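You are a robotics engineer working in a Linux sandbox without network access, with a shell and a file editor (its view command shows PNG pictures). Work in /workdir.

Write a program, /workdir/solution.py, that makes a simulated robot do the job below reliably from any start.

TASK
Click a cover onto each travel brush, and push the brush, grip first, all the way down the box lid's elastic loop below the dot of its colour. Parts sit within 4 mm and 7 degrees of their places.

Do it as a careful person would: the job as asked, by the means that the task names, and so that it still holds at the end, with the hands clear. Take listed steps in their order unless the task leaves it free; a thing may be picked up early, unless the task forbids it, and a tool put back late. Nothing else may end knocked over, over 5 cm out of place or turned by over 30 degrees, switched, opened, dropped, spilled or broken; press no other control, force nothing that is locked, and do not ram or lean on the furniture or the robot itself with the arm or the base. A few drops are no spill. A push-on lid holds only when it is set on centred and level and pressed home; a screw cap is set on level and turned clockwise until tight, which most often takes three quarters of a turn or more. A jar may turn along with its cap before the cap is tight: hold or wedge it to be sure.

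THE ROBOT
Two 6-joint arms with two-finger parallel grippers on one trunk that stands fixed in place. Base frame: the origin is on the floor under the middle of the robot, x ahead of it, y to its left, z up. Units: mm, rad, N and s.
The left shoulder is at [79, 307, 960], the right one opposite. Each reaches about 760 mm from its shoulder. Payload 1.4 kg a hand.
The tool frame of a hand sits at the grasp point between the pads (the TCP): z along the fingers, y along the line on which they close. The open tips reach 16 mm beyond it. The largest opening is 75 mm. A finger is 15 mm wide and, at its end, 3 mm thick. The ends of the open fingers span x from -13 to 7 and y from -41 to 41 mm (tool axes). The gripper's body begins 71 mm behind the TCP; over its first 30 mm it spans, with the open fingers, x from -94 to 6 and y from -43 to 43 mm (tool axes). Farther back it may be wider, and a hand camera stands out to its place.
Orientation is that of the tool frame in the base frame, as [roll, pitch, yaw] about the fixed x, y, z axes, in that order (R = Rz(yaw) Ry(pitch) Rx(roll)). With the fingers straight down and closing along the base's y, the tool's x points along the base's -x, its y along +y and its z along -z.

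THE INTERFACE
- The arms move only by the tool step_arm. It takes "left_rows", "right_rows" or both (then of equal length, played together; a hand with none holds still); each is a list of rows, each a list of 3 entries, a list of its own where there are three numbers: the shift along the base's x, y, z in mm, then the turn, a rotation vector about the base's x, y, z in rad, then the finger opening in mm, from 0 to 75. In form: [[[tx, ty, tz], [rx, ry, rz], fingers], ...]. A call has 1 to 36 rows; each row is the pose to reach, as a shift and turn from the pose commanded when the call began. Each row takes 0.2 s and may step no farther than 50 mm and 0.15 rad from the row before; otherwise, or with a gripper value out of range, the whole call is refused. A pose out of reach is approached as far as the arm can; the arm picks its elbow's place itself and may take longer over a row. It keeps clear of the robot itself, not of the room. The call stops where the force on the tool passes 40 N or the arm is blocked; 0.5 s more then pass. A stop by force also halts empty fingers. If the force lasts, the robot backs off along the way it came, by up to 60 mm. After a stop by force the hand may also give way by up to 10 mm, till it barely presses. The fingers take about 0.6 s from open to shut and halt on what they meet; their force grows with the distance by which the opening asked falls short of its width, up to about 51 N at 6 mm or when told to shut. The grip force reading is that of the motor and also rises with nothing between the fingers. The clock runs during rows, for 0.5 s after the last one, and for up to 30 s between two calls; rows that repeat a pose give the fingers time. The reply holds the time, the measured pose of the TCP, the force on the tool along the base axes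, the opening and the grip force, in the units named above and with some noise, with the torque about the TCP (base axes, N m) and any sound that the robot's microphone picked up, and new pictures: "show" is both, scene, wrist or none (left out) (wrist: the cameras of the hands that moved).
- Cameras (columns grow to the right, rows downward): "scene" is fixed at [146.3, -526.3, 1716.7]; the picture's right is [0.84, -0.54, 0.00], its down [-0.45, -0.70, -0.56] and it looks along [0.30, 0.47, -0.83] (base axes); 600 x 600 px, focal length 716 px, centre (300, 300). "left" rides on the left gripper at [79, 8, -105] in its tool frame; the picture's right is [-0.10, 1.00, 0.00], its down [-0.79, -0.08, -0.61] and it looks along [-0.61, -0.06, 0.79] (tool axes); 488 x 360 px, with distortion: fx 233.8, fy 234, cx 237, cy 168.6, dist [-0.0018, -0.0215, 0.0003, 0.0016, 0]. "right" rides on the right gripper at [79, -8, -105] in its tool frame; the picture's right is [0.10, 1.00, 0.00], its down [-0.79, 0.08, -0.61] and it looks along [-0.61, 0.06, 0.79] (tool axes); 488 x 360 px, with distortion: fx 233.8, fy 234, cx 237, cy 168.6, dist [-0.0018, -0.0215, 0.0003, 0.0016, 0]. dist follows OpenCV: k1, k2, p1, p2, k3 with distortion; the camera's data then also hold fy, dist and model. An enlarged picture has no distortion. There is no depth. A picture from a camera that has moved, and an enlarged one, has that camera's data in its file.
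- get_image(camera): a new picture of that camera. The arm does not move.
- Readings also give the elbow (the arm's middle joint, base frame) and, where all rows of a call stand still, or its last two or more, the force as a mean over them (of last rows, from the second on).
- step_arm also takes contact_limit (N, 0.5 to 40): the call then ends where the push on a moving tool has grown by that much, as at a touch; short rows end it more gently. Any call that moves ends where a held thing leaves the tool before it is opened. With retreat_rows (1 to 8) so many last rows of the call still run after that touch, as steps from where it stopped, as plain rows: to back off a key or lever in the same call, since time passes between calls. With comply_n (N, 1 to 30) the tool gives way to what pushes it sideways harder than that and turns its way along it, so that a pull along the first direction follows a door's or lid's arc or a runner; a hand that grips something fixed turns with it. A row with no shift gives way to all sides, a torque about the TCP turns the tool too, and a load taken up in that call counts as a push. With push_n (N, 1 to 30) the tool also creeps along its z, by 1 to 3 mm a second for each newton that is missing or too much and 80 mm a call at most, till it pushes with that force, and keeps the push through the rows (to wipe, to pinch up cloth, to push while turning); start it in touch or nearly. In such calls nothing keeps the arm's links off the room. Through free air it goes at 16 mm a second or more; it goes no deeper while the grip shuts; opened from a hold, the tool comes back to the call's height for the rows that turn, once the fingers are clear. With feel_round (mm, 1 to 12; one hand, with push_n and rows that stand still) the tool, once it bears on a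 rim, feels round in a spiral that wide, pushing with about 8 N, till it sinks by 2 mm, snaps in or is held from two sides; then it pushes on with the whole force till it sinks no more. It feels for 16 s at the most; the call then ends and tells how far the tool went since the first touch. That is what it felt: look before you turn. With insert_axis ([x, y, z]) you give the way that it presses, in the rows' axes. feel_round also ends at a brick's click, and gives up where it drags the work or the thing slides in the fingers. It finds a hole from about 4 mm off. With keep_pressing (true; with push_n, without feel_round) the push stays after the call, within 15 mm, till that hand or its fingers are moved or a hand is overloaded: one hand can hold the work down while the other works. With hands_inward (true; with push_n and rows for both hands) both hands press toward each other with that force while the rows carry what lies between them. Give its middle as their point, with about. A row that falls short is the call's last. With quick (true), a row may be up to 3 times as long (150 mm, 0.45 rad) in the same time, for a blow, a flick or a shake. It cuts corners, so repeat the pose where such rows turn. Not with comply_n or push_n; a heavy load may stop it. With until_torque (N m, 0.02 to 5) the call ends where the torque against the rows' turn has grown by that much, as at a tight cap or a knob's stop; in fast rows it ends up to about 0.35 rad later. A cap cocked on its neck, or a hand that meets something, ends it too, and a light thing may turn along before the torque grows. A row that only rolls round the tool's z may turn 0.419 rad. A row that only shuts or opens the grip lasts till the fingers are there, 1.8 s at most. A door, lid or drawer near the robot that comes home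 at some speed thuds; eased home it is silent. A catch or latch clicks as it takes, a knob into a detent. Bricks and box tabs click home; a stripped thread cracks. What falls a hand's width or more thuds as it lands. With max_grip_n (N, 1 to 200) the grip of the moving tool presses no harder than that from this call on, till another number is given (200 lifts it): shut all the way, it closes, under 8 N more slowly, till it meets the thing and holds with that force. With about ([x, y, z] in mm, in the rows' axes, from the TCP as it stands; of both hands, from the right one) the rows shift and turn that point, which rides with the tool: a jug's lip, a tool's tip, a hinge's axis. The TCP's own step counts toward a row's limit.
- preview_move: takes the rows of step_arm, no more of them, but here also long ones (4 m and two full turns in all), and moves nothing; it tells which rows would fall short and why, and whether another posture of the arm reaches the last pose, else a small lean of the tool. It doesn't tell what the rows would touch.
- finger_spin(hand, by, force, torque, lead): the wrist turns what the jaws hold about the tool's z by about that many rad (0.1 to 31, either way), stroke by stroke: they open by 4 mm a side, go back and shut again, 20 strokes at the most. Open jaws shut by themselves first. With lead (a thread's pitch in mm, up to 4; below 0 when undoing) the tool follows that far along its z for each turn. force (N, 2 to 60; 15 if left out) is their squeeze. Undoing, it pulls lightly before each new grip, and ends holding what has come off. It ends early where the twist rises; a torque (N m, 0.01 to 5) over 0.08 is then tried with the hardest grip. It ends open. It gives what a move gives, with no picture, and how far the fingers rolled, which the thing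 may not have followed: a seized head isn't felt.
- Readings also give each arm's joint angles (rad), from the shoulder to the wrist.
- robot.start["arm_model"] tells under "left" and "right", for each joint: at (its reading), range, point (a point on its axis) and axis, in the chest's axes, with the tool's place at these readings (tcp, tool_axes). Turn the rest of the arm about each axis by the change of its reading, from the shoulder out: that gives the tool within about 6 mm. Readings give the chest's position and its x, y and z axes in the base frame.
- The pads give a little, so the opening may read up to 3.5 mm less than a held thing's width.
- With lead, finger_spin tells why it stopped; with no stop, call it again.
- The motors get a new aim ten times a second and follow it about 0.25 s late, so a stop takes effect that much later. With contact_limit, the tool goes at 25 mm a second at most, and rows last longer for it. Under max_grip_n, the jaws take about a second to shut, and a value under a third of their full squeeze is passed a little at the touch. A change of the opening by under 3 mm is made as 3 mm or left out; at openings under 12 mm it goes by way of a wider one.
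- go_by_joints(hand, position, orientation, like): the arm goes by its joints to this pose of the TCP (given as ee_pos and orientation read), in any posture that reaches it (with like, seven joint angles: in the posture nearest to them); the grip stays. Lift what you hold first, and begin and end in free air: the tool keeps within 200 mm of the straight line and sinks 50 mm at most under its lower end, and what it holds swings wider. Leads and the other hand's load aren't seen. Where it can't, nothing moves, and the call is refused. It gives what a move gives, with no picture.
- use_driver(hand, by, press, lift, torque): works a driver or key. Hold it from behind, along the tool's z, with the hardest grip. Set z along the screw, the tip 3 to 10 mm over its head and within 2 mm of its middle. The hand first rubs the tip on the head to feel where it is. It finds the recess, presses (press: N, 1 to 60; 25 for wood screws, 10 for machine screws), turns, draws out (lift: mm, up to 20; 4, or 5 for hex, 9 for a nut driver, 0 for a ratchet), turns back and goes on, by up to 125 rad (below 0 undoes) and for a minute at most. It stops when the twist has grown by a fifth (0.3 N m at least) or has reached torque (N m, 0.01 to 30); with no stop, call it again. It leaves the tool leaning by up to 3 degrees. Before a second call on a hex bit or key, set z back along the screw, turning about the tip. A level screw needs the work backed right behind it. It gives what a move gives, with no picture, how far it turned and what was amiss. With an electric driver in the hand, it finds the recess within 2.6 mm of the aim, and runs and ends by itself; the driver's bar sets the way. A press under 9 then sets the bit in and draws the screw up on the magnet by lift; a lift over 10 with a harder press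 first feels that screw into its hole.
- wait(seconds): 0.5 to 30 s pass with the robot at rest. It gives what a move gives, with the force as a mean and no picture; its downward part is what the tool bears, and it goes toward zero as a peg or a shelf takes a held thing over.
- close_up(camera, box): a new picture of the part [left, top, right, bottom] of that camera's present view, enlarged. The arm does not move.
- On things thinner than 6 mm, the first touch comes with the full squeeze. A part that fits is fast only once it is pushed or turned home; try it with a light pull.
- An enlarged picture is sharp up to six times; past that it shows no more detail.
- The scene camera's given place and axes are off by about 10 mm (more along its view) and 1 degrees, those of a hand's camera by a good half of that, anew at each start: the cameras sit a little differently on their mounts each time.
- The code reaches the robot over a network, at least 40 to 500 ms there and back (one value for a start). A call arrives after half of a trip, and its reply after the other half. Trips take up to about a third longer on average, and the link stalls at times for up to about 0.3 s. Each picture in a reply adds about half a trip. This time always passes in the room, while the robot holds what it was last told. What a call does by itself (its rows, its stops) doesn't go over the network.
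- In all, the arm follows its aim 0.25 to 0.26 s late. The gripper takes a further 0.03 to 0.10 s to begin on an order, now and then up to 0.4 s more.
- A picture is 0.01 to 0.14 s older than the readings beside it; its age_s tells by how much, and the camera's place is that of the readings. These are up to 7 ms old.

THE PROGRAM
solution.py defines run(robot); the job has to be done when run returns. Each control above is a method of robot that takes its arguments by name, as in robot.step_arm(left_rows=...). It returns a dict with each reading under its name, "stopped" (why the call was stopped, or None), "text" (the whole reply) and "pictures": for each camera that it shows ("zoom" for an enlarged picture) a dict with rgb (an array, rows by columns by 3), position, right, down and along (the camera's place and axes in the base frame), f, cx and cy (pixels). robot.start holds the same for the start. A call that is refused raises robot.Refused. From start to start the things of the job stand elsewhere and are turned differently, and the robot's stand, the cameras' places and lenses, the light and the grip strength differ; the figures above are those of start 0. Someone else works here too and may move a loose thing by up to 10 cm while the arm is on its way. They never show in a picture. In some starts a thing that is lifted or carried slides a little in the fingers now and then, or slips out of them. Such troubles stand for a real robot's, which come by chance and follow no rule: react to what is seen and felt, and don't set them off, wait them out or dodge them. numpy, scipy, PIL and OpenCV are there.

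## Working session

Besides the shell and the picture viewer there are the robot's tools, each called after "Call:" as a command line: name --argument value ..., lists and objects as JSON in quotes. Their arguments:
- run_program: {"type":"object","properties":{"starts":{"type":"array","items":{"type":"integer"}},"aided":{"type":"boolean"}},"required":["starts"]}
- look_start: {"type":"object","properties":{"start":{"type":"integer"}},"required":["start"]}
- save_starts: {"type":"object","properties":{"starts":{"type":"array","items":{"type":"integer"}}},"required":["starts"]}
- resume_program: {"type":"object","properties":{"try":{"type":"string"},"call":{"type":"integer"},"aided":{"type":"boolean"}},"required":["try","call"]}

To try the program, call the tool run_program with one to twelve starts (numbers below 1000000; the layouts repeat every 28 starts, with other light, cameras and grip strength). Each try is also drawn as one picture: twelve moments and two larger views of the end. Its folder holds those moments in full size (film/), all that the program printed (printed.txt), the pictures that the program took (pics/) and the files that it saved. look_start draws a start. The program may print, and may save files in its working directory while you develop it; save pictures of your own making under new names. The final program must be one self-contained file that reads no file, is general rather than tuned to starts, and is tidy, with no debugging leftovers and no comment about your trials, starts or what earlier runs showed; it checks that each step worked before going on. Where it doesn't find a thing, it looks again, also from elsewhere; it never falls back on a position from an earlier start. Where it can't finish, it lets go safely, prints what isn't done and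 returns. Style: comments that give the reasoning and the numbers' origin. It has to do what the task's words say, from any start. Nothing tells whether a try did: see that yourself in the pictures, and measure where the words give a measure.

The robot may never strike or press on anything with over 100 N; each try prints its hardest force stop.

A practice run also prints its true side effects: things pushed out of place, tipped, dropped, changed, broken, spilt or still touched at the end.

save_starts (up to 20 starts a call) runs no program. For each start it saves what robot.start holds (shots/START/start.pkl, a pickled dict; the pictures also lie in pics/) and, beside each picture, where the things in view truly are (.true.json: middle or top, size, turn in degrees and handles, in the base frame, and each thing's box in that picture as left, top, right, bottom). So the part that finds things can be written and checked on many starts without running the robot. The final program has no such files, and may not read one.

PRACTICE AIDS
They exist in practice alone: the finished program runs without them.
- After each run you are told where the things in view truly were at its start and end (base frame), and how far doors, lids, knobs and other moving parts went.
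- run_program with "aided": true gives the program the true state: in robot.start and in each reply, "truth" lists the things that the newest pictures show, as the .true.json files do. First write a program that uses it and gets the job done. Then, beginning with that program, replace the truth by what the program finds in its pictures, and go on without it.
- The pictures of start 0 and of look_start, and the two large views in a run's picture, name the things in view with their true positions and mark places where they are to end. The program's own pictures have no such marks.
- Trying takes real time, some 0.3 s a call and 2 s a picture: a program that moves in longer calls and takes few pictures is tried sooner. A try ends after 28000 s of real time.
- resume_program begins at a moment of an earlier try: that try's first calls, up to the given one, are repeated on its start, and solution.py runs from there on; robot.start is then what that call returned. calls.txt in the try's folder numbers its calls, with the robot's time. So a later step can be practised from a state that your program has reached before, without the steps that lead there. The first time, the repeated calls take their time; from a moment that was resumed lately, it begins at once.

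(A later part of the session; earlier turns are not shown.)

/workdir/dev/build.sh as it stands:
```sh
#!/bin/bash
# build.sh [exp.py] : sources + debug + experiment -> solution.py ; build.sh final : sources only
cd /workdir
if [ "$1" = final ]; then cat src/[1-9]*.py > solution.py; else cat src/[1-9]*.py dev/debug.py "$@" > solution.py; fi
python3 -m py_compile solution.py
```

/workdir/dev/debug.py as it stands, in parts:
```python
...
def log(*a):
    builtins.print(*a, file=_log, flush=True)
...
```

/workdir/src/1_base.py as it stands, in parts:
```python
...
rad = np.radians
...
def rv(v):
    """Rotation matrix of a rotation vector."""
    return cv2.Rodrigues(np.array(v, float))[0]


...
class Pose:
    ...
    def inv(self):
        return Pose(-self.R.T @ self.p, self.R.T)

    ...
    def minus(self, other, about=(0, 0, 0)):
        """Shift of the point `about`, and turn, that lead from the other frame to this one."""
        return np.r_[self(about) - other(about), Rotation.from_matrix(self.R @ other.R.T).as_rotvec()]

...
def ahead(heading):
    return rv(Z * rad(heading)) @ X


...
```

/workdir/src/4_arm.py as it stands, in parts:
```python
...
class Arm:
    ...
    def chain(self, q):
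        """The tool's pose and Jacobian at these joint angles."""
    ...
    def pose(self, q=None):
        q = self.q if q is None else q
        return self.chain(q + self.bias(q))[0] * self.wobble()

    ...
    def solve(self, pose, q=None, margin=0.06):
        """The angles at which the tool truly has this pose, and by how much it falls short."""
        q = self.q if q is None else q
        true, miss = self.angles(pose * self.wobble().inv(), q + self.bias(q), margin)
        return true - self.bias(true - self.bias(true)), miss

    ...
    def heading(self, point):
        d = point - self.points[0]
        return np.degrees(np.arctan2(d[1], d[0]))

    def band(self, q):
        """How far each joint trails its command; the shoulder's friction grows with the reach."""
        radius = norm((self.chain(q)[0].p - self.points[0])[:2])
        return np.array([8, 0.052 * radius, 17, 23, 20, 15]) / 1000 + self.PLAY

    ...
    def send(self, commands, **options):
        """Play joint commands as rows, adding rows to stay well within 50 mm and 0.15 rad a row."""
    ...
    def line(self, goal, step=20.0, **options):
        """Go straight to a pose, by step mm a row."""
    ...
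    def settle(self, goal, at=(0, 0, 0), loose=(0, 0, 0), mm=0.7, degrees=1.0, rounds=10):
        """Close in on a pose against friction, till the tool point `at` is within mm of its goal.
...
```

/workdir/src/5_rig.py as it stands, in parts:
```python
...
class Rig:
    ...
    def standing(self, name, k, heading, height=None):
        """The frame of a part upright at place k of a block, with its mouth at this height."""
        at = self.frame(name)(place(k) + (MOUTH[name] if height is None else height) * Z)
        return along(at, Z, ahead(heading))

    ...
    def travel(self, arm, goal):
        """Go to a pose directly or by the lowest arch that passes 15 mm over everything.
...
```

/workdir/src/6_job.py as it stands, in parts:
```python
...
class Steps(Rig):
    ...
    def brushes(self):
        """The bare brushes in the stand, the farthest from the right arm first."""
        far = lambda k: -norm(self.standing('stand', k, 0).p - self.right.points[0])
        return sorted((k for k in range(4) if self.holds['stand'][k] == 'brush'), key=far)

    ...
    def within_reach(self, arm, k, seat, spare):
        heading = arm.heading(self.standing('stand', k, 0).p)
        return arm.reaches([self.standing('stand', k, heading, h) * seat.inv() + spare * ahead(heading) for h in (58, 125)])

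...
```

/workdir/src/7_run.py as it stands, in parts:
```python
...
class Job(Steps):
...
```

```bash
cd /workdir && cat > dev/e6.py <<'EOF'
def run(robot):
    g = Job(robot); R = g.right
    while not R.load: g.step()
    k = next(k for k in g.brushes() if g.within_reach(R, k, R.seat, 15)); hd = R.heading(g.standing('stand', k, 0).p)
    goal = lambda h: g.standing('stand', k, hd, h) * R.seat.inv() + -45 * ahead(hd)
    Rh = rv(Z * rad(hd))
    def show(tag, h):
        want = R.solve(goal(h))[0]
        log(tag, h, 'off', (R.pose().minus(goal(h), R.seat.p)[:3] @ Rh).round(1), 'dq', (1000 * (R.q - want)).round(0), 'lead', (1000 * (R.command - R.motors)).round(0))
    g.travel(R, goal(150))
    log('per10mm', 1000 * (R.solve(goal(100))[0] - R.solve(goal(110))[0]), 'band', 1000 * R.band(R.q))
    log('J', (Rh.T @ (R.chain(R.q)[1][:3] + np.cross(R.chain(R.q)[1][3:].T, R.pose().R @ R.seat.p).T)).round(0).tolist())
    for rep in range(2):
        R.line(goal(124) + -20 * ahead(hd), 10); R.line(goal(122), 10); R.settle(goal(118), R.seat.p, Z); show('A set', 118)
        for h in (100, 88, 76, 64):
            R.line(goal(h), 3); show('A line', h); R.settle(goal(h), R.seat.p, Z, 1.2, 1.5, 2)
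    for step, rows in ((4, 2), (4, 6), (10, 8)):
        R.line(goal(150), 10); R.line(goal(140), 3); show('B begin', 140); last = 140
        for h in range(140 - step, 95, -step):
            d = R.solve(goal(h))[0] - R.q; s = np.sign(R.solve(goal(h))[0] - R.solve(goal(last))[0]); d = np.where(d * s > 0, d, 0)
            c = R.command; R.send([c + d * (i + 1) / rows for i in range(rows)] + [c + d]); show(f'B{step},{rows}', h); last = h
    g.travel(R, goal(150))
EOF
dev/build.sh dev/e6.py
```

```text
(no output)
```

Call:
run_program --starts '[14]'

```text
start 14: the program ran to its end; ended at 172 s after 97 calls; force stops 0; side effects: tb cover0 is still touched; picture: runs/020_start14/film.png
truly, at the start (base frame, mm): walnut sketch box middle [390.0, -40.0, 760.0], turned -90.0 degrees; red travel brush middle [461.0, 166.0, 798.0], turned -80.0 degrees; yellow travel brush middle [447.0, 245.0, 799.0], turned -80.0 degrees; green travel brush middle [468.0, 127.0, 800.0], turned -80.0 degrees; blue travel brush middle [454.0, 206.0, 801.0], turned -80.0 degrees; brass travel cover middle [442.0, -192.0, 798.0], turned -85.0 degrees; brass travel cover middle [445.0, -232.0, 798.0], turned -85.0 degrees; brass travel cover middle [448.0, -272.0, 798.0], turned -85.0 degrees; brass travel cover middle [452.0, -312.0, 798.0], turned -85.0 degrees; cover peg block middle [447.0, -252.0, 759.0], turned -85.0 degrees; first toggle clip middle [570.0, -595.0, 773.0], turned to 115.0 degrees (shut 0.0, open 115.0); label middle [616.0, 545.0, 815.0], turned -90.0 degrees; drilled brush stand middle [458.0, 186.0, 757.0], turned -80.0 degrees; steel brush washer middle [622.0, -595.0, 773.0], turned -90.0 degrees; third toggle clip middle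 [653.0, -547.0, 773.0], turned to 115.0 degrees (shut 0.0, open 115.0)
truly, at the end (base frame, mm): walnut sketch box middle [390.0, -40.0, 760.0], turned -90.0 degrees; red travel brush middle [461.0, 166.0, 798.0], turned -80.0 degrees; yellow travel brush middle [447.0, 245.0, 799.0], turned -80.0 degrees; green travel brush middle [468.0, 127.0, 800.0], turned -80.0 degrees; blue travel brush middle [454.0, 206.0, 801.0], turned -80.0 degrees; brass travel cover middle [444.0, 102.0, 928.0], turned -54.0 degrees; brass travel cover middle [445.0, -232.0, 798.0], turned -85.0 degrees; brass travel cover middle [448.0, -272.0, 798.0], turned -85.0 degrees; red brush loop middle [532.0, 11.0, 795.0], slid to -0.0 (shut 0.0, open 3.0); drilled brush stand middle [458.0, 186.0, 757.0], turned -80.0 degrees; yellow brush loop middle [532.0, -23.0, 795.0], slid to -0.0 (shut 0.0, open 3.0); green brush loop middle [532.0, -57.0, 795.0], slid to -0.0 (shut 0.0, open 3.0); walnut box lid middle [597.0, -40.0, 832.0], turned to 145.0 degrees (shut 0.0, open 145.0); blue brush loop middle [532.0, -91.0, 795.0], slid to -0.0 (shut 0.0, open 3.0); cover peg block middle [447.0, -252.0, 759.0], turned -85.0 degrees; label middle [616.0, 545.0, 815.0], turned -90.0 degrees
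truly, parts that move: first toggle clip turns from 0 (shut) to 115 (open) degrees: 115 at the start, 115 to 115 on the way, 115 at the end; third toggle clip turns from 0 (shut) to 115 (open) degrees: 115 at the start, 115 to 115 on the way, 115 at the end; red brush loop slides from 0 (shut) to 3 (open) mm: -0 at the start, -0 to -0 on the way, -0 at the end; yellow brush loop slides from 0 (shut) to 3 (open) mm: -0 at the start, -0 to -0 on the way, -0 at the end; green brush loop slides from 0 (shut) to 3 (open) mm: -0 at the start, -0 to -0 on the way, -0 at the end; walnut box lid turns from 0 (shut) to 145 (open) degrees: 145 at the start, 145 to 145 on the way, 145 at the end; blue brush loop slides from 0 (shut) to 3 (open) mm: -0 at the start, -0 to -0 on the way, -0 at the end
```

```bash
cd /workdir && grep -E "^(A|B|per|J)" runs/020_start14/log.txt | sed 's/\. / /g; s/\.\]/]/g; s/  */ /g'
```

```text
per10mm [ -0 7.61 27.78 -35.35 0 0 ] band [11.2 29.93 17.4 23 22.2 15.8 ]
J [[-3.0, -66.0, -278.0, -274.0, 3.0, -1.0], [557.0, 0.0, 1.0, 1.0, -216.0, 83.0], [0.0, -536.0, -379.0, -127.0, -4.0, 2.0]]
A set 118 off [ 0.3 -0.2 -0.4] dq [ -1 9 -15 13 -0 0] lead [ -9 -38 -4 20 5 -4]
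A line 100 off [-2.3 -1.1 -0.5] dq [-2 -4 7 2 -0 0] lead [ -4 9 12 -26 5 -4]
A line 88 off [ 0.3 -0.8 1 ] dq [ -2 -9 15 -16 -1 0] lead [ 7 34 1 -10 5 -3]
A line 76 off [-0.2 -0.2 -0.1] dq [-1 0 -0 1 -1 0] lead [ 6 29 11 -20 6 -4]
A line 64 off [ 0.2 -0.2 0.8] dq [-1 -2 -0 0 -1 0] lead [ 7 30 11 -20 7 -5]
A set 118 off [-0 0.3 0.8] dq [ 2 4 -11 11 4 5] lead [ 1 34 -2 16 18 4]
A line 100 off [-1.7 0.3 -3.4] dq [2 5 1 3 4 5] lead [ -3 25 10 -21 -11 -15]
A line 88 off [-0.2 0.1 0.5] dq [ 2 -1 0 1 5 4] lead [ -5 30 10 -18 -17 -18]
A line 76 off [-0.3 0 0.2] dq [ 2 -3 4 -3 5 2] lead [ -8 32 6 -15 -21 -18]
A line 64 off [-0.4 -0.1 -0.3] dq [ 2 1 -1 2 5 2] lead [-10 29 9 -18 -21 -18]
B begin 140 off [-0.3 -1.9 0.1] dq [-5 -4 6 -4 -5 -4] lead [ 7 -37 3 -13 12 6]
B4,2 136 off [ 0.7 -1.9 2.5] dq [-5 -5 0 -2 -5 -4] lead [ 7 -33 2 -12 12 6]
B4,2 132 off [ 0.9 -2 6.5] dq [ -5 -6 -13 12 -3 -2] lead [ 6 -28 15 -24 9 4]
B4,2 128 off [ 0.1 -1.4 4.6] dq [-4 -8 -3 6 -3 -2] lead [ 5 -20 19 -30 10 6]
B4,2 124 off [-0.2 -1.4 2 ] dq [-4 -9 11 -8 -3 -2] lead [ 5 -10 8 -22 10 8]
B4,2 120 off [ 1.1 -1.4 6.5] dq [ -4 -11 -3 3 -3 -2] lead [ 5 -0 12 -24 10 8]
B4,2 116 off [ 2.3 -1.4 6 ] dq [ -3 -13 7 -11 -3 -2] lead [ 5 13 4 -13 11 8]
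B4,2 112 off [ 0.2 -1.1 6.1] dq [ -3 -15 6 -2 -3 -2] lead [ 4 28 -1 -12 10 7]
B4,2 108 off [-1 -1 3.1] dq [-3 -4 -6 12 -3 -2] lead [ 4 33 6 -24 10 7]
B4,2 104 off [ 0.8 -1 1.9] dq [-3 -0 -6 4 -3 -2] lead [ 4 33 11 -28 13 8]
B4,2 100 off [ 1.4 -0.3 -1.1] dq [-2 5 -2 -5 -3 -1] lead [ 6 28 13 -24 16 9]
B4,2 96 off [ 0.5 -0.3 -0.9] dq [-2 1 3 -5 -3 -1] lead [ 6 29 10 -19 16 10]
B begin 140 off [ 1.4 -0.8 5.8] dq [ -1 -3 -15 11 1 -1] lead [ 7 8 21 -27 12 12]
B4,6 136 off [-1.7 -0.3 -2.4] dq [ 0 -3 13 -7 1 -1] lead [ 6 11 8 -20 13 15]
B4,6 132 off [-1.7 0.5 1.3] dq [ 1 -4 1 7 2 2] lead [ 4 15 7 -27 10 11]
B4,6 128 off [3.1 0.4 5.3] dq [ 2 -6 -4 -5 3 2] lead [ 3 22 12 -22 9 11]
B4,6 124 off [1.6 0.6 3.5] dq [ 2 -7 4 -7 3 3] lead [ 3 29 8 -15 10 9]
B4,6 120 off [-0.7 0.6 1.1] dq [ 2 -3 1 2 3 3] lead [ 3 32 7 -17 10 11]
B4,6 116 off [0.9 0.6 1.2] dq [ 2 4 -11 8 3 3] lead [ 3 28 19 -25 10 11]
B4,6 112 off [-1.7 0.6 -3.3] dq [ 2 1 9 -5 3 3] lead [ 3 31 9 -20 7 10]
B4,6 108 off [-1.7 0.6 -0.9] dq [ 2 2 -3 9 3 3] lead [ 2 27 13 -29 5 8]
B4,6 104 off [2.7 0.6 3.6] dq [ 2 1 -13 5 3 3] lead [ 0 26 25 -34 3 5]
B4,6 100 off [-1 0.5 -3.8] dq [ 2 -2 20 -19 3 3] lead [ -1 28 5 -15 0 4]
B4,6 96 off [-2.3 0.5 -4.5] dq [ 2 2 12 -7 3 2] lead [ -2 26 3 -13 -1 3]
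B begin 140 off [-0.4 0.3 -0.4] dq [ 1 -5 12 -10 1 0] lead [ -4 24 0 -10 -11 -6]
B10,8 130 off [1.6 0.4 7.7] dq [ 1 -6 -16 13 1 1] lead [ -6 29 17 -24 -15 -8]
B10,8 120 off [-1.3 0.4 -2.8] dq [ 1 5 -1 4 1 1] lead [ -5 24 17 -27 -14 -9]
B10,8 110 off [-0.2 0.8 1.1] dq [ 1 -1 -3 5 -1 1] lead [ -6 25 21 -33 -10 -7]
B10,8 100 off [0.4 0.9 0.4] dq [ 1 -1 1 -2 -1 1] lead [ -6 26 20 -30 -9 -7]
```

```bash
cd /workdir && wc -l src/*.py && cat dev/build.sh
```

```text
  105 src/1_base.py
  229 src/2_vision.py
  146 src/3_things.py
  318 src/4_arm.py
  242 src/5_rig.py
  356 src/6_job.py
   58 src/7_run.py
 1454 total
#!/bin/bash
# build.sh [exp.py] : sources + debug + experiment -> solution.py ; build.sh final : sources only
cd /workdir
if [ "$1" = final ]; then cat src/[1-9]*.py > solution.py; else cat src/[1-9]*.py dev/debug.py "$@" > solution.py; fi
python3 -m py_compile solution.py
```

```bash
cd /workdir && cat src/1_base.py src/2_vision.py src/3_things.py
```

```text
"""Clicks a cover onto each travel brush and stows the brush in the lid's loop of its colour.

For each brush the right hand draws a cover off its peg and drops it over a brush. The left hand
takes the cover by its top, clicks it home and lifts it; the brush comes along only if it has
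clicked. The right hand then takes the brush over from the side, the only grip in which it can be
laid flat on the lid, and slides it down through the loop to the lid's wall.

The fits leave about 1 mm of room, while the readings of the arms err by several mm and degrees.
So each fine move is aimed by the camera of the hand that makes it: an edge model of the thing is
laid on an enlarged picture, and the hand closes in on what it sees.

Lengths are in mm, forces in N; angles are in rad, but tilts, slants and headings in degrees.
"""
import itertools

import cv2
import numpy as np
from scipy.spatial import cKDTree
from scipy.spatial.transform import Rotation

X, Y, Z = np.eye(3)
rad = np.radians


class Trouble(Exception):
    """A step did not come out as it should."""


# ---------------------------------------------------------------- Geometry

def rv(v):
    """Rotation matrix of a rotation vector."""
    return cv2.Rodrigues(np.array(v, float))[0]


def norm(v):
    return np.linalg.norm(v, axis=-1)


def unit(v):
    v = np.asarray(v, float)
    return v / (norm(v)[..., None] + 1e-12)


def grid(xs, ys, zs):
    return np.array(list(itertools.product(xs, ys, zs)), float)


class Pose:
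    """A frame: calling it maps points out of the frame, * chains frames, + shifts it."""

    def __init__(self, p=(0, 0, 0), R=None):
        self.p = np.array(p, float)
        self.R = np.eye(3) if R is None else np.array(R, float)

    def __call__(self, points):
        return np.asarray(points, float) @ self.R.T + self.p

    def __mul__(self, other):
        return Pose(self(other.p), self.R @ other.R)

    def __add__(self, shift):
        return Pose(self.p + shift, self.R)

    def inv(self):
        return Pose(-self.R.T @ self.p, self.R.T)

    def back(self, distance):
        """Drawn back along its own z."""
        return self + -distance * self.R[:, 2]

    def moved(self, d, centre):
        """Turned by d[3:] about centre, then shifted by d[:3]."""
        R = rv(d[3:])
        return Pose(centre + d[:3] + R @ (self.p - centre), R @ self.R)

    def minus(self, other, about=(0, 0, 0)):
        """Shift of the point `about`, and turn, that lead from the other frame to this one."""
        return np.r_[self(about) - other(about), Rotation.from_matrix(self.R @ other.R.T).as_rotvec()]

    def toward(self, other, share):
        return self.moved(other.minus(self) * share, self.p)


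def ahead(heading):
    return rv(Z * rad(heading)) @ X


def aimed(tilt, heading=0.0):
    """Tool axes with the fingers tilted forward from straight down."""
    return rv(Z * rad(heading)) @ rv(-Y * rad(tilt)) @ np.diag([-1.0, 1.0, -1.0])


def along(point, axis, facing):
    """The frame at this point with z along the axis and x as near to `facing` as may be."""
    y = unit(np.cross(axis, facing))
    return Pose(point, np.c_[np.cross(y, axis), y, axis])


def spread_in(R, deviations):
    """Covariance of a pose from six deviations along and about the axes R."""
    B = np.kron(np.eye(2), R)
    return B @ np.diag(np.square(deviations)) @ B.T


# ---------------------------------------------------------------- Laying edge models on pictures

class View:
    """An undistorted picture and the pose of its camera (x right, y down, z along)."""

    def __init__(self, picture, cam):
        self.rgb, self.f, self.cam = picture['rgb'], picture['f'], cam
        self.centre = np.array([picture['cx'], picture['cy']]) - 0.5
        self.size = np.array(self.rgb.shape[1::-1])
        # Brightness and two colour contrasts, scaled by the picture's own light.
        im = self.rgb.astype(np.float32)
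        r, g, b = cv2.split(im / max(np.percentile(im.mean(2), 75), 20.0))
        self.tones = cv2.merge([(r + g + b) / 3, 1.2 * (r - g), 1.2 * ((r + g) / 2 - b)])
        self.free = np.ones(r.shape, np.uint8)  # 0 where the robot is in the way

    def project(self, points):
        q = self.cam.inv()(points)
        return self.centre + self.f * q[..., :2] / np.maximum(q[..., 2:], 5.0)

    def ray(self, uv):
        xy = (np.asarray(uv, float) - self.centre) / self.f
        return unit(np.concatenate([xy, np.ones_like(xy[..., :1])], -1) @ self.cam.R.T)

    def sample(self, image, uv):
        flat = np.asarray(uv, np.float32).reshape(len(uv), -1, 2)
        out = cv2.remap(image, flat[..., 0], flat[..., 1], cv2.INTER_LINEAR, borderMode=cv2.BORDER_REPLICATE)
        return out.reshape(np.shape(uv)[:-1] + image.shape[2:])

    def sees(self, uv):
        i = np.clip(np.round(uv), 0, self.size - 1).astype(int)
        return np.all((uv > 2) & (uv < self.size - 3), -1) & (self.free[i[..., 1], i[..., 0]] > 0)

    def hide(self, points, margin=4):
        """Leave out what lies behind the convex body with these corners."""
        depth = self.cam.inv()(points)[:, 2] - 10  # cut off where it reaches behind the lens
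        cuts = [a + (b - a) * da / (da - db) for a, da in zip(points, depth) for b, db in zip(points, depth)
                if da > 0 > db]
        if depth.max() > 0:
            hull = cv2.convexHull(self.project([*points[depth > 0], *cuts]).astype(np.int32))
            cv2.fillConvexPoly(self.free, hull, 0)
            cv2.polylines(self.free, [hull], True, 0, 2 * margin + 1)

    def colour(self, points):
        """The median colour at those of these points that are in view, or None."""
        uv = self.project(points)
        uv = uv[self.sees(uv)]
        return np.median(self.sample(self.rgb, uv).astype(float), 0) if len(uv) > len(points) / 3 else None

    def edge_maps(self):
        """How much of an edge lies near each fourth pixel, for eight directions."""
        soft = cv2.GaussianBlur(self.tones, (0, 0), 1.3)
        gx, gy = cv2.Sobel(soft, -1, 1, 0) / 8, cv2.Sobel(soft, -1, 0, 1) / 8
        xx, xy, yy = (gx * gx).sum(2), (gx * gy).sum(2), (gy * gy).sum(2)
        strength = np.clip((np.sqrt(xx + yy) - 0.006) / 0.02, 0, 1) * self.free
        twice = np.arctan2(2 * xy, xx - yy)
        maps = []
        for k in range(8):
            e = (strength * np.maximum(np.cos(twice - k * np.pi / 4), 0) ** 2).astype(np.float32)
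            e = cv2.GaussianBlur(cv2.dilate(e, np.ones((5, 5))), (0, 0), 1.5)
            maps.append((e - 0.7 * cv2.blur(e, (31, 31)))[::4, ::4])
        return np.array(maps)


class Sketch:
    """Points along a thing's edges as seen from an eye, in the thing's own frame."""

    def __init__(self, eye):
        self.eye, self.points, self.tangents, self.tags, self.solids, self.rods = eye, [], [], [], [], []

    def add(self, points, tangents, tag):
        self.points.append(points)
        self.tangents.append(np.broadcast_to(tangents, points.shape))
        self.tags += [tag] * len(points)

    def line(self, a, b, tag='', step=3.0):
        a, b = np.array(a, float), np.array(b, float)
        n = max(1, round(norm(b - a) / step))
        self.add(a + np.outer((np.arange(n) + 0.5) / n, b - a), unit(b - a), tag)

    def path(self, corners, tag='', step=3.0):
        for a, b in zip(corners, corners[1:]):
            self.line(a, b, tag, step)

    def arc(self, centre, e1, e2, radius, tag='', span=np.pi, n=12):
        """The arc that reaches `span` to either side of the direction e2."""
        t = (span * (2 * (np.arange(n) + 0.5) / n - 1))[:, None]
        self.add(centre + radius * (np.sin(t) * e1 + np.cos(t) * e2), np.cos(t) * e1 - np.sin(t) * e2, tag)

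    def solid(self, low, high):
        self.solids.append((np.array(low, float), np.array(high, float)))

    def block(self, x, y, low, high):
        self.solid((-x, -y, low), (x, y, high))
        corners = [(-x, -y), (x, -y), (x, y), (-x, y), (-x, -y)]
        self.path([(*c, high) for c in corners], 'block', 5)
        for c in corners[:4]:
            self.line((*c, low), (*c, high), 'block', 5)

    def rod(self, foot, profile, tag, rings=(), step=3.0):
        """A turned part along z: profile is (height, radius) pairs, rings are (height, radius,
        facing) of end faces, of which the half that shows in the outline is drawn."""
        foot, profile = np.array(foot, float), np.array(profile, float)
        side = unit(np.cross(Z, self.eye - foot))
        front = np.cross(side, Z)
        for (h0, r0), (h1, r1) in zip(profile, profile[1:]):
            if h1 - h0 > 1.5:
                for k in (-1, 1):
                    self.line(foot + h0 * Z + k * r0 * side, foot + h1 * Z + k * r1 * side, tag, step)
        for h, r, facing in rings:
            shows = facing * ((self.eye - foot)[2] - h) > 0
            self.arc(foot + h * Z, side, -front if shows else front, r, tag + '.', 0.3 * np.pi, round(15 / step))
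        self.rods.append((foot, profile))

    def visible(self):
        """The points that no solid and no rod of the sketch hides from the eye."""
        points = np.concatenate(self.points)
        far, d = norm(points - self.eye), unit(points - self.eye) + 1e-9
        shown = np.ones(len(points), bool)
        for low, high in self.solids:
            t0, t1 = (low + 0.3 - self.eye) / d, (high - 0.3 - self.eye) / d
            enter, leave = np.minimum(t0, t1).max(1), np.maximum(t0, t1).min(1)
            shown &= ~((enter < leave) & (enter < far - 0.5) & (leave > 0))
        for foot, profile in self.rods:
            w = self.eye - foot
            t = -(d[:, :2] @ w[:2]) / (d[:, :2] ** 2).sum(1)
            q = w + t[:, None] * d
            radius = np.interp(q[:, 2], *profile.T, left=-9, right=-9)
            shown &= ~((norm(q[:, :2]) < radius + 0.7) & (t < far - 8))
        return points[shown], np.concatenate(self.tangents)[shown], np.array(self.tags)[shown]


def trace(view, model, pose):
    """The model's edge points that the view shows: points, pixels, picture normals, tags."""
    sketch = Sketch(pose.inv()(view.cam.p))
    model(sketch)
    points, tangents, tags = sketch.visible()
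    uv = view.project(pose(points))
    t = unit(view.project(pose(points + 0.5 * tangents)) - uv)
    ok = view.sees(uv) & (view.cam.inv()(pose(points))[:, 2] > 20)
    return points[ok], uv[ok], np.c_[-t[ok, 1], t[ok, 0]], tags[ok]


def seek(view, uv, normals, reach):
    """For each point, the offset along its normal of the best edge within reach, and its strength."""
    k = int(np.ceil(reach)) + 3
    across, lengthwise = np.arange(-k, k + 1), np.arange(-3, 4, 1.5)
    tangents = np.c_[normals[:, 1], -normals[:, 0]]
    patch = (uv[:, None, None] + across[:, None, None] * normals[:, None, None]
             + lengthwise[:, None] * tangents[:, None, None])
    p = view.sample(view.tones, patch).mean(2)  # the mean along the edge takes out the grain
    g = norm(p[:, 4:] + 1.5 * p[:, 3:-1] - 1.5 * p[:, 1:-3] - p[:, :-4]) / 2.5
    mid = g[:, 1:-1]
    worth = ((mid >= g[:, :-2]) & (mid >= g[:, 2:])) * np.sqrt(np.minimum(mid, 0.25))
    worth *= np.exp(-0.5 * (across[3:-3] / (0.8 * reach)) ** 2)
    best = worth.argmax(1)
    a, b, c = (g[np.arange(len(g)), best + j] for j in range(3))
    vertex = np.clip(0.5 * (a - c) / np.minimum(a - 2 * b + c, -1e-6), -0.5, 0.5)
    return across[3:-3][best] + vertex, b * worth.any(1)


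class Fit:
    """A model laid on pictures: pose, covariance, and for each edge point how well it was met.
    A model in its right place scores 0.7 to 0.9, one in a wrong place under 0.5."""

    def __init__(self, view, pose, cov, hits, tags):
        self.view, self.pose, self.cov, self.hits, self.tags = view, pose, cov, hits, tags
        self.score = hits.sum() / (len(hits) + 20)  # a few points prove little

    def share(self, tag):
        """The share of the points with this tag that lie on edges."""
        hits = self.hits[self.tags == tag]
        return hits.sum() / (len(hits) + 2)


def refine(views, model, pose, about, spread, prior=None, reaches=(10, 7, 5, 3, 2, 2)):
    """Robust least squares on the distances to the nearest edges, in a narrowing search.
    spread is the covariance, or six deviations, of the prior pose at the model's point `about`."""
    prior, spread = prior or pose, np.array(spread, float)
    stiff = np.linalg.inv(spread) if spread.ndim == 2 else np.diag(spread ** -2)
    for reach in reaches:
        found = []
        for view in views:
            points, uv, normals, tags = trace(view, model, pose)
            if len(points):
                offset, strength = seek(view, uv, normals, reach)
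                weight = np.clip((strength - 0.02) / 0.06, 0, 1)  # grain stays under 0.02
                found.append((view, points, normals, (uv * normals).sum(1) + offset, weight, tags))
        if not found:
            return Fit(views[0], prior, np.linalg.inv(stiff), np.zeros(0), np.array([], str))
        for _ in range(4):
            H, b, hits = stiff.copy(), stiff @ prior.minus(pose, about), []
            for view, points, normals, goal, weight, _ in found:
                world = pose(points)
                q = view.cam.inv()(world)
                z = q[:, 2:]
                G = (view.f / z * np.c_[normals, -(normals * q[:, :2]).sum(1, keepdims=True) / z]) @ view.cam.R.T
                J = np.c_[G, np.cross(world - pose(about), G)]
                miss = goal - (view.project(world) * normals).sum(1)
                w = weight / (1 + (miss / (0.3 * reach)) ** 2) ** 2 / 4  # as if 2 px each: they err together
                H += J.T @ (J * w[:, None])
                b += J.T @ (w * miss)
                hits.append(weight * np.exp(-0.5 * (miss / 1.2) ** 2))
            pose = pose.moved(np.linalg.solve(H, b), pose(about))
    return Fit(views[0], pose, np.linalg.inv(H), np.concatenate(hits), np.concatenate([f[5] for f in found]))


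def locate(views, model, pose, about, spread, span, variants=(np.zeros(6),), tries=4):
    """Slide the model, in each variant of its pose, up to span pixels over the first view;
    refine the best matches and return the best fit."""
    view, k = views[0], int(span / 4) + 1
    maps = np.pad(view.edge_maps(), ((0, 0), (k, k + 1), (k, k + 1)))
    matches = []
    for d in variants:
        variant = pose.moved(d, pose(about))
        _, uv, normals, _ = trace(view, model, variant)
        direction = np.round(np.arctan2(normals[:, 1], normals[:, 0]) / (np.pi / 8)).astype(int) % 8
        votes = np.zeros((2 * k + 1, 2 * k + 1), np.float32)
        for a, (i, j) in zip(direction, np.round(uv / 4).astype(int)):
            votes += maps[a, j:j + 2 * k + 1, i:i + 2 * k + 1] / (len(uv) + 20)
        for j, i in zip(*np.nonzero((votes == cv2.dilate(votes, np.ones((7, 7)))) & (votes > 0))):
            matches.append((votes[j, i], variant, 4.0 * np.array([i - k, j - k])))
    starts = [pose]
    for _, variant, shift in sorted(matches, key=lambda m: -m[0])[:tries]:
        uv = view.project(variant(about))
        swing = np.cross(view.ray(uv), view.ray(uv + shift))
        starts.append(variant.moved(np.r_[0, 0, 0, swing], view.cam.p))
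    return max((refine(views, model, s, about, spread, pose) for s in starts), key=lambda f: f.score)


# ---------------------------------------------------------------- The things
# All sizes were measured in enlarged pictures, against the hand's known travel.
# Stand and peg block have their origin on the table, z up and their row of four along y.
# The lid has x from the hinge to the dots, y to the left and z out of its open face.
# A part has z along its axis and its origin where the cover's mouth meets the brush's grip.

PITCH, LOOP_PITCH = 40.0, 34.0
RADIUS, COVER, GRIP = 5.85, 80.0, 44.0
MOUTH = {'pegs': 18.0, 'stand': 56.0}  # height of a seated cover's mouth over the table
TOP = {'pegs': 17.2, 'stand': 34.0}  # height of the block
HINGE = 40.0  # its height over the table
FLOOR, WALL = -13.4, 8.1  # the lid's lining (z) and the inside of its lower wall (x)
LOOP_END, LOOP_MOUTH, DOT = 28.0, 42.1, 164.5  # along the lid's x
COVER_PROFILE = [(0, RADIUS), (76.5, RADIUS), (COVER, 4.0)]
GRIP_PROFILE = [(-GRIP, 3.6), (-35.8, RADIUS), (0, RADIUS)]
ENDS = {'cover': (0.0, COVER), 'covered': (-GRIP, COVER), 'brush': (-GRIP, 54.0)}
TIP = np.array([0.0, 0.0, 13.2])  # the end of the pads in the tool frame
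PLATFORM = (-400, -450, 0), (165, 450, 868)  # the robot's own stand, two corners


def place(k, pitch=PITCH):
    return Y * (k - 1.5) * pitch


def axis_points(kind, n=2):
    return np.outer(np.linspace(*ENDS[kind], n), Z)


def brush_profile(size):
    """The brushes differ in their tufts; size runs from 0 to 3."""
    neck, tuft = 2.4 + 0.3 * size, 20 + 2 * size
    hair = [(28 + h * tuft, r * neck) for h, r in ((0, 1), (0.22, 1.14), (0.45, 0.93), (1, 0.03))]
    return GRIP_PROFILE + [(0.1, 4.6), (6, 4.6), (8, 4.0), (12, 4.0)] + hair


def cut(profile, low):
    """The profile from this height up."""
    h, r = np.array(profile).T
    return [(x, np.interp(x, h, r)) for x in [max(low, h[0]), *h[1:][h[1:] > low]]]


def draw_fingers(sketch, gap):
    for k in (-1, 1):
        y = k * gap / 2
        sketch.path([(6, y, 13.2), (-4.75, y, 13.2), (-19.2, y, -2.8)], step=1)
        sketch.line((6, y + k * 3.36, 11.7), (6, y + k * 6.42, -5.8), step=1)
        sketch.line((6, y + k * 0.8, 14), (6, y + k * 2.2, 14), step=0.3)


def draw_lid(sketch):
    half, near, far, rim = 88.0, -0.6, 218.6, 8.7
    sketch.path([(near, -half, 0), (far, -half, 0), (far, half, 0), (near, half, 0)], 'rim', 8)
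    x0, x1, y = near + rim, far - rim, half - rim
    sketch.path([(x0, -y, 0), (x1, -y, 0), (x1, y, 0), (x0, y, 0), (x0, -y, 0)], 'rim', 8)
    sketch.solid((near, -half, -24), (x0, half, 0))
    sketch.solid((near, -half, -24), (far, -y, 0))
    sketch.solid((near, y, -24), (far, half, 0))
    for k in range(4):
        at = place(k, LOOP_PITCH)
        sketch.arc(at + [DOT, 0, FLOOR], X, Y, 6.35, 'dot', n=16)
        at = at - 9.5 * Z
        sketch.arc(at + LOOP_MOUTH * X, Y, Z, 8.5, 'loop', 0.38 * np.pi, 8)
        sketch.arc(at + LOOP_END * X, Y, Z, 8.2, 'loop', 0.3 * np.pi, 6)
        side = unit(np.cross(X, sketch.eye - at))
        for s in (-8.2, 8.2):
            sketch.line(at + 29 * X + s * side, at + 38 * X + s * side, 'loop', 2.5)


def draw_part(sketch, kind, low=-GRIP, size=1.5, at=np.zeros(3), step=1.5):
    """A cover, a brush or a covered brush, as far as it shows above the height `low`."""
    if kind == 'brush':
        sketch.rod(at, cut(brush_profile(size), low), 'brush', step=step)
        seams = [(0, 4.6), (28, 2.4 + 0.3 * size)]  # the two ends of the ferrule
    else:
        mouth = [(0, RADIUS, -1)] if kind == 'cover' else []
        sketch.rod(at, COVER_PROFILE, 'cover', mouth + [(COVER, 4.0, 1)], step)
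        seams = [(0, RADIUS)] if kind == 'covered' else []
    if kind == 'covered':
        sketch.rod(at, cut(GRIP_PROFILE, low), 'grip', [(-GRIP, 3.6, -1)] if low <= -GRIP else [], step)
    side = unit(np.cross(Z, sketch.eye - at))
    for h, r in seams:
        sketch.arc(at + h * Z, side, np.cross(side, Z), r, 'seam', 0.3 * np.pi, round(2.5 * r / step))


def draw_block(sketch, name, holds):
    """The peg block or the stand, with what stands on it."""
    if name == 'pegs':
        sketch.block(34.8, 84.7, 0, TOP[name])
    else:
        sketch.block(34.9, 85.1, 0, 11.4)
        sketch.block(21.9, 85.0, 11.4, TOP[name])
    for k, kind in enumerate(holds):
        if kind:
            draw_part(sketch, kind, TOP[name] - MOUTH[name], at=place(k) + MOUTH[name] * Z, step=3.0)
        elif name == 'stand':
            sketch.arc(place(k) + TOP[name] * Z, X, Y, 6.5, 'hole')


def boxes(name, holds):
    """Boxes, each by two corners in the thing's frame, that hold the thing and what is in it."""
    if name == 'tray':  # its frame lies on the table under the hinge
        ends = [((x, -88, 0), (x + 9, 88, HINGE)) for x in (-220, -148.5, -9)]
        return ends + [((-220, y, 0), (0, y + 9, HINGE)) for y in (-88, 79)] + [((-220, -88, 0), (0, 88, 6))]
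    if name == 'lid':
        rim = [((x, -88, -24), (x + 9, 88, 0)) for x in (-1, 210)] + [((0, y, -24), (219, y + 9, 0)) for y in (-88, 79)]
        rows = [(LOOP_END, LOOP_MOUTH, 8.2, k) for k in range(4)]
        rows += [(WALL, WALL + GRIP + COVER, RADIUS, k) for k in range(4) if holds[k]]
        return rim + [((0, -88, -24), (219, 88, FLOOR))] + [
            (place(k, LOOP_PITCH) + [x0, -r, FLOOR], place(k, LOOP_PITCH) + [x1, r, -1]) for x0, x1, r, k in rows]
    block = [((-35, -85, 0), (35, 85, TOP[name] if name == 'pegs' else 11.4)), ((-22, -85, 0), (22, 85, TOP[name]))]
    bare = 39.0 if name == 'pegs' else 0.0  # an empty peg's top
    return block + [(place(k) + [-5.5, -5.5, 0], place(k) + [5.5, 5.5, MOUTH[name] + ENDS[kind][1] if kind else bare])
                    for k, kind in enumerate(holds)]


def distance_to(points, corners):
    """The least distance from the points to any of the boxes, below zero inside one."""
    low, high = np.moveaxis(np.array(corners, float), 1, 0)
    out = np.maximum(low - points[:, None], points[:, None] - high)
    return (norm(np.maximum(out, 0)) + np.minimum(out.max(-1), 0)).min()


# Cross sections of a finger: z, x of its back edge, thickness. Its front edge runs straight at x = 6.5.
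FINGER = np.array([(14.2, -5, 3.4), (-6, -23, 6.7), (-25, -55, 17), (-44, -75, 27), (-64, -90, 27)])


def finger_section(z, y, side):
    back, thick = (np.interp(-z, -FINGER[:, 0], FINGER[:, i]) for i in (1, 2))
    return grid(np.linspace(6.5, back, 2 + int(-back / 12)), (side * y, side * (y + thick)), [z])


def hand_bodies(gap):
    """Convex bodies that hold the hand, in its tool frame."""
    return [grid((-94, 7), (-75, 75), (-62, -100))] + [
        np.r_[finger_section(z0, gap / 2, side), finger_section(z1, gap / 2, side)]
        for side in (-1, 1) for z0, z1 in zip(FINGER[:, 0], FINGER[1:, 0])]


def hand_points(gap, camera):
    """Points over the hand, no farther apart than a part is thick, and round its camera."""
    fingers = [finger_section(z, gap / 2, side) for side in (-1, 1) for z in np.linspace(14.2, -64, 11)]
    body = grid(np.linspace(-94, 6, 6), np.linspace(-45, 45, 7), (-71, -110))
    stick = grid(np.linspace(6, camera[0], 6), (-10, 10), [-105])
    return np.concatenate(fingers + [body, stick, camera + grid(*[(-16, 0, 16)] * 3)])
```

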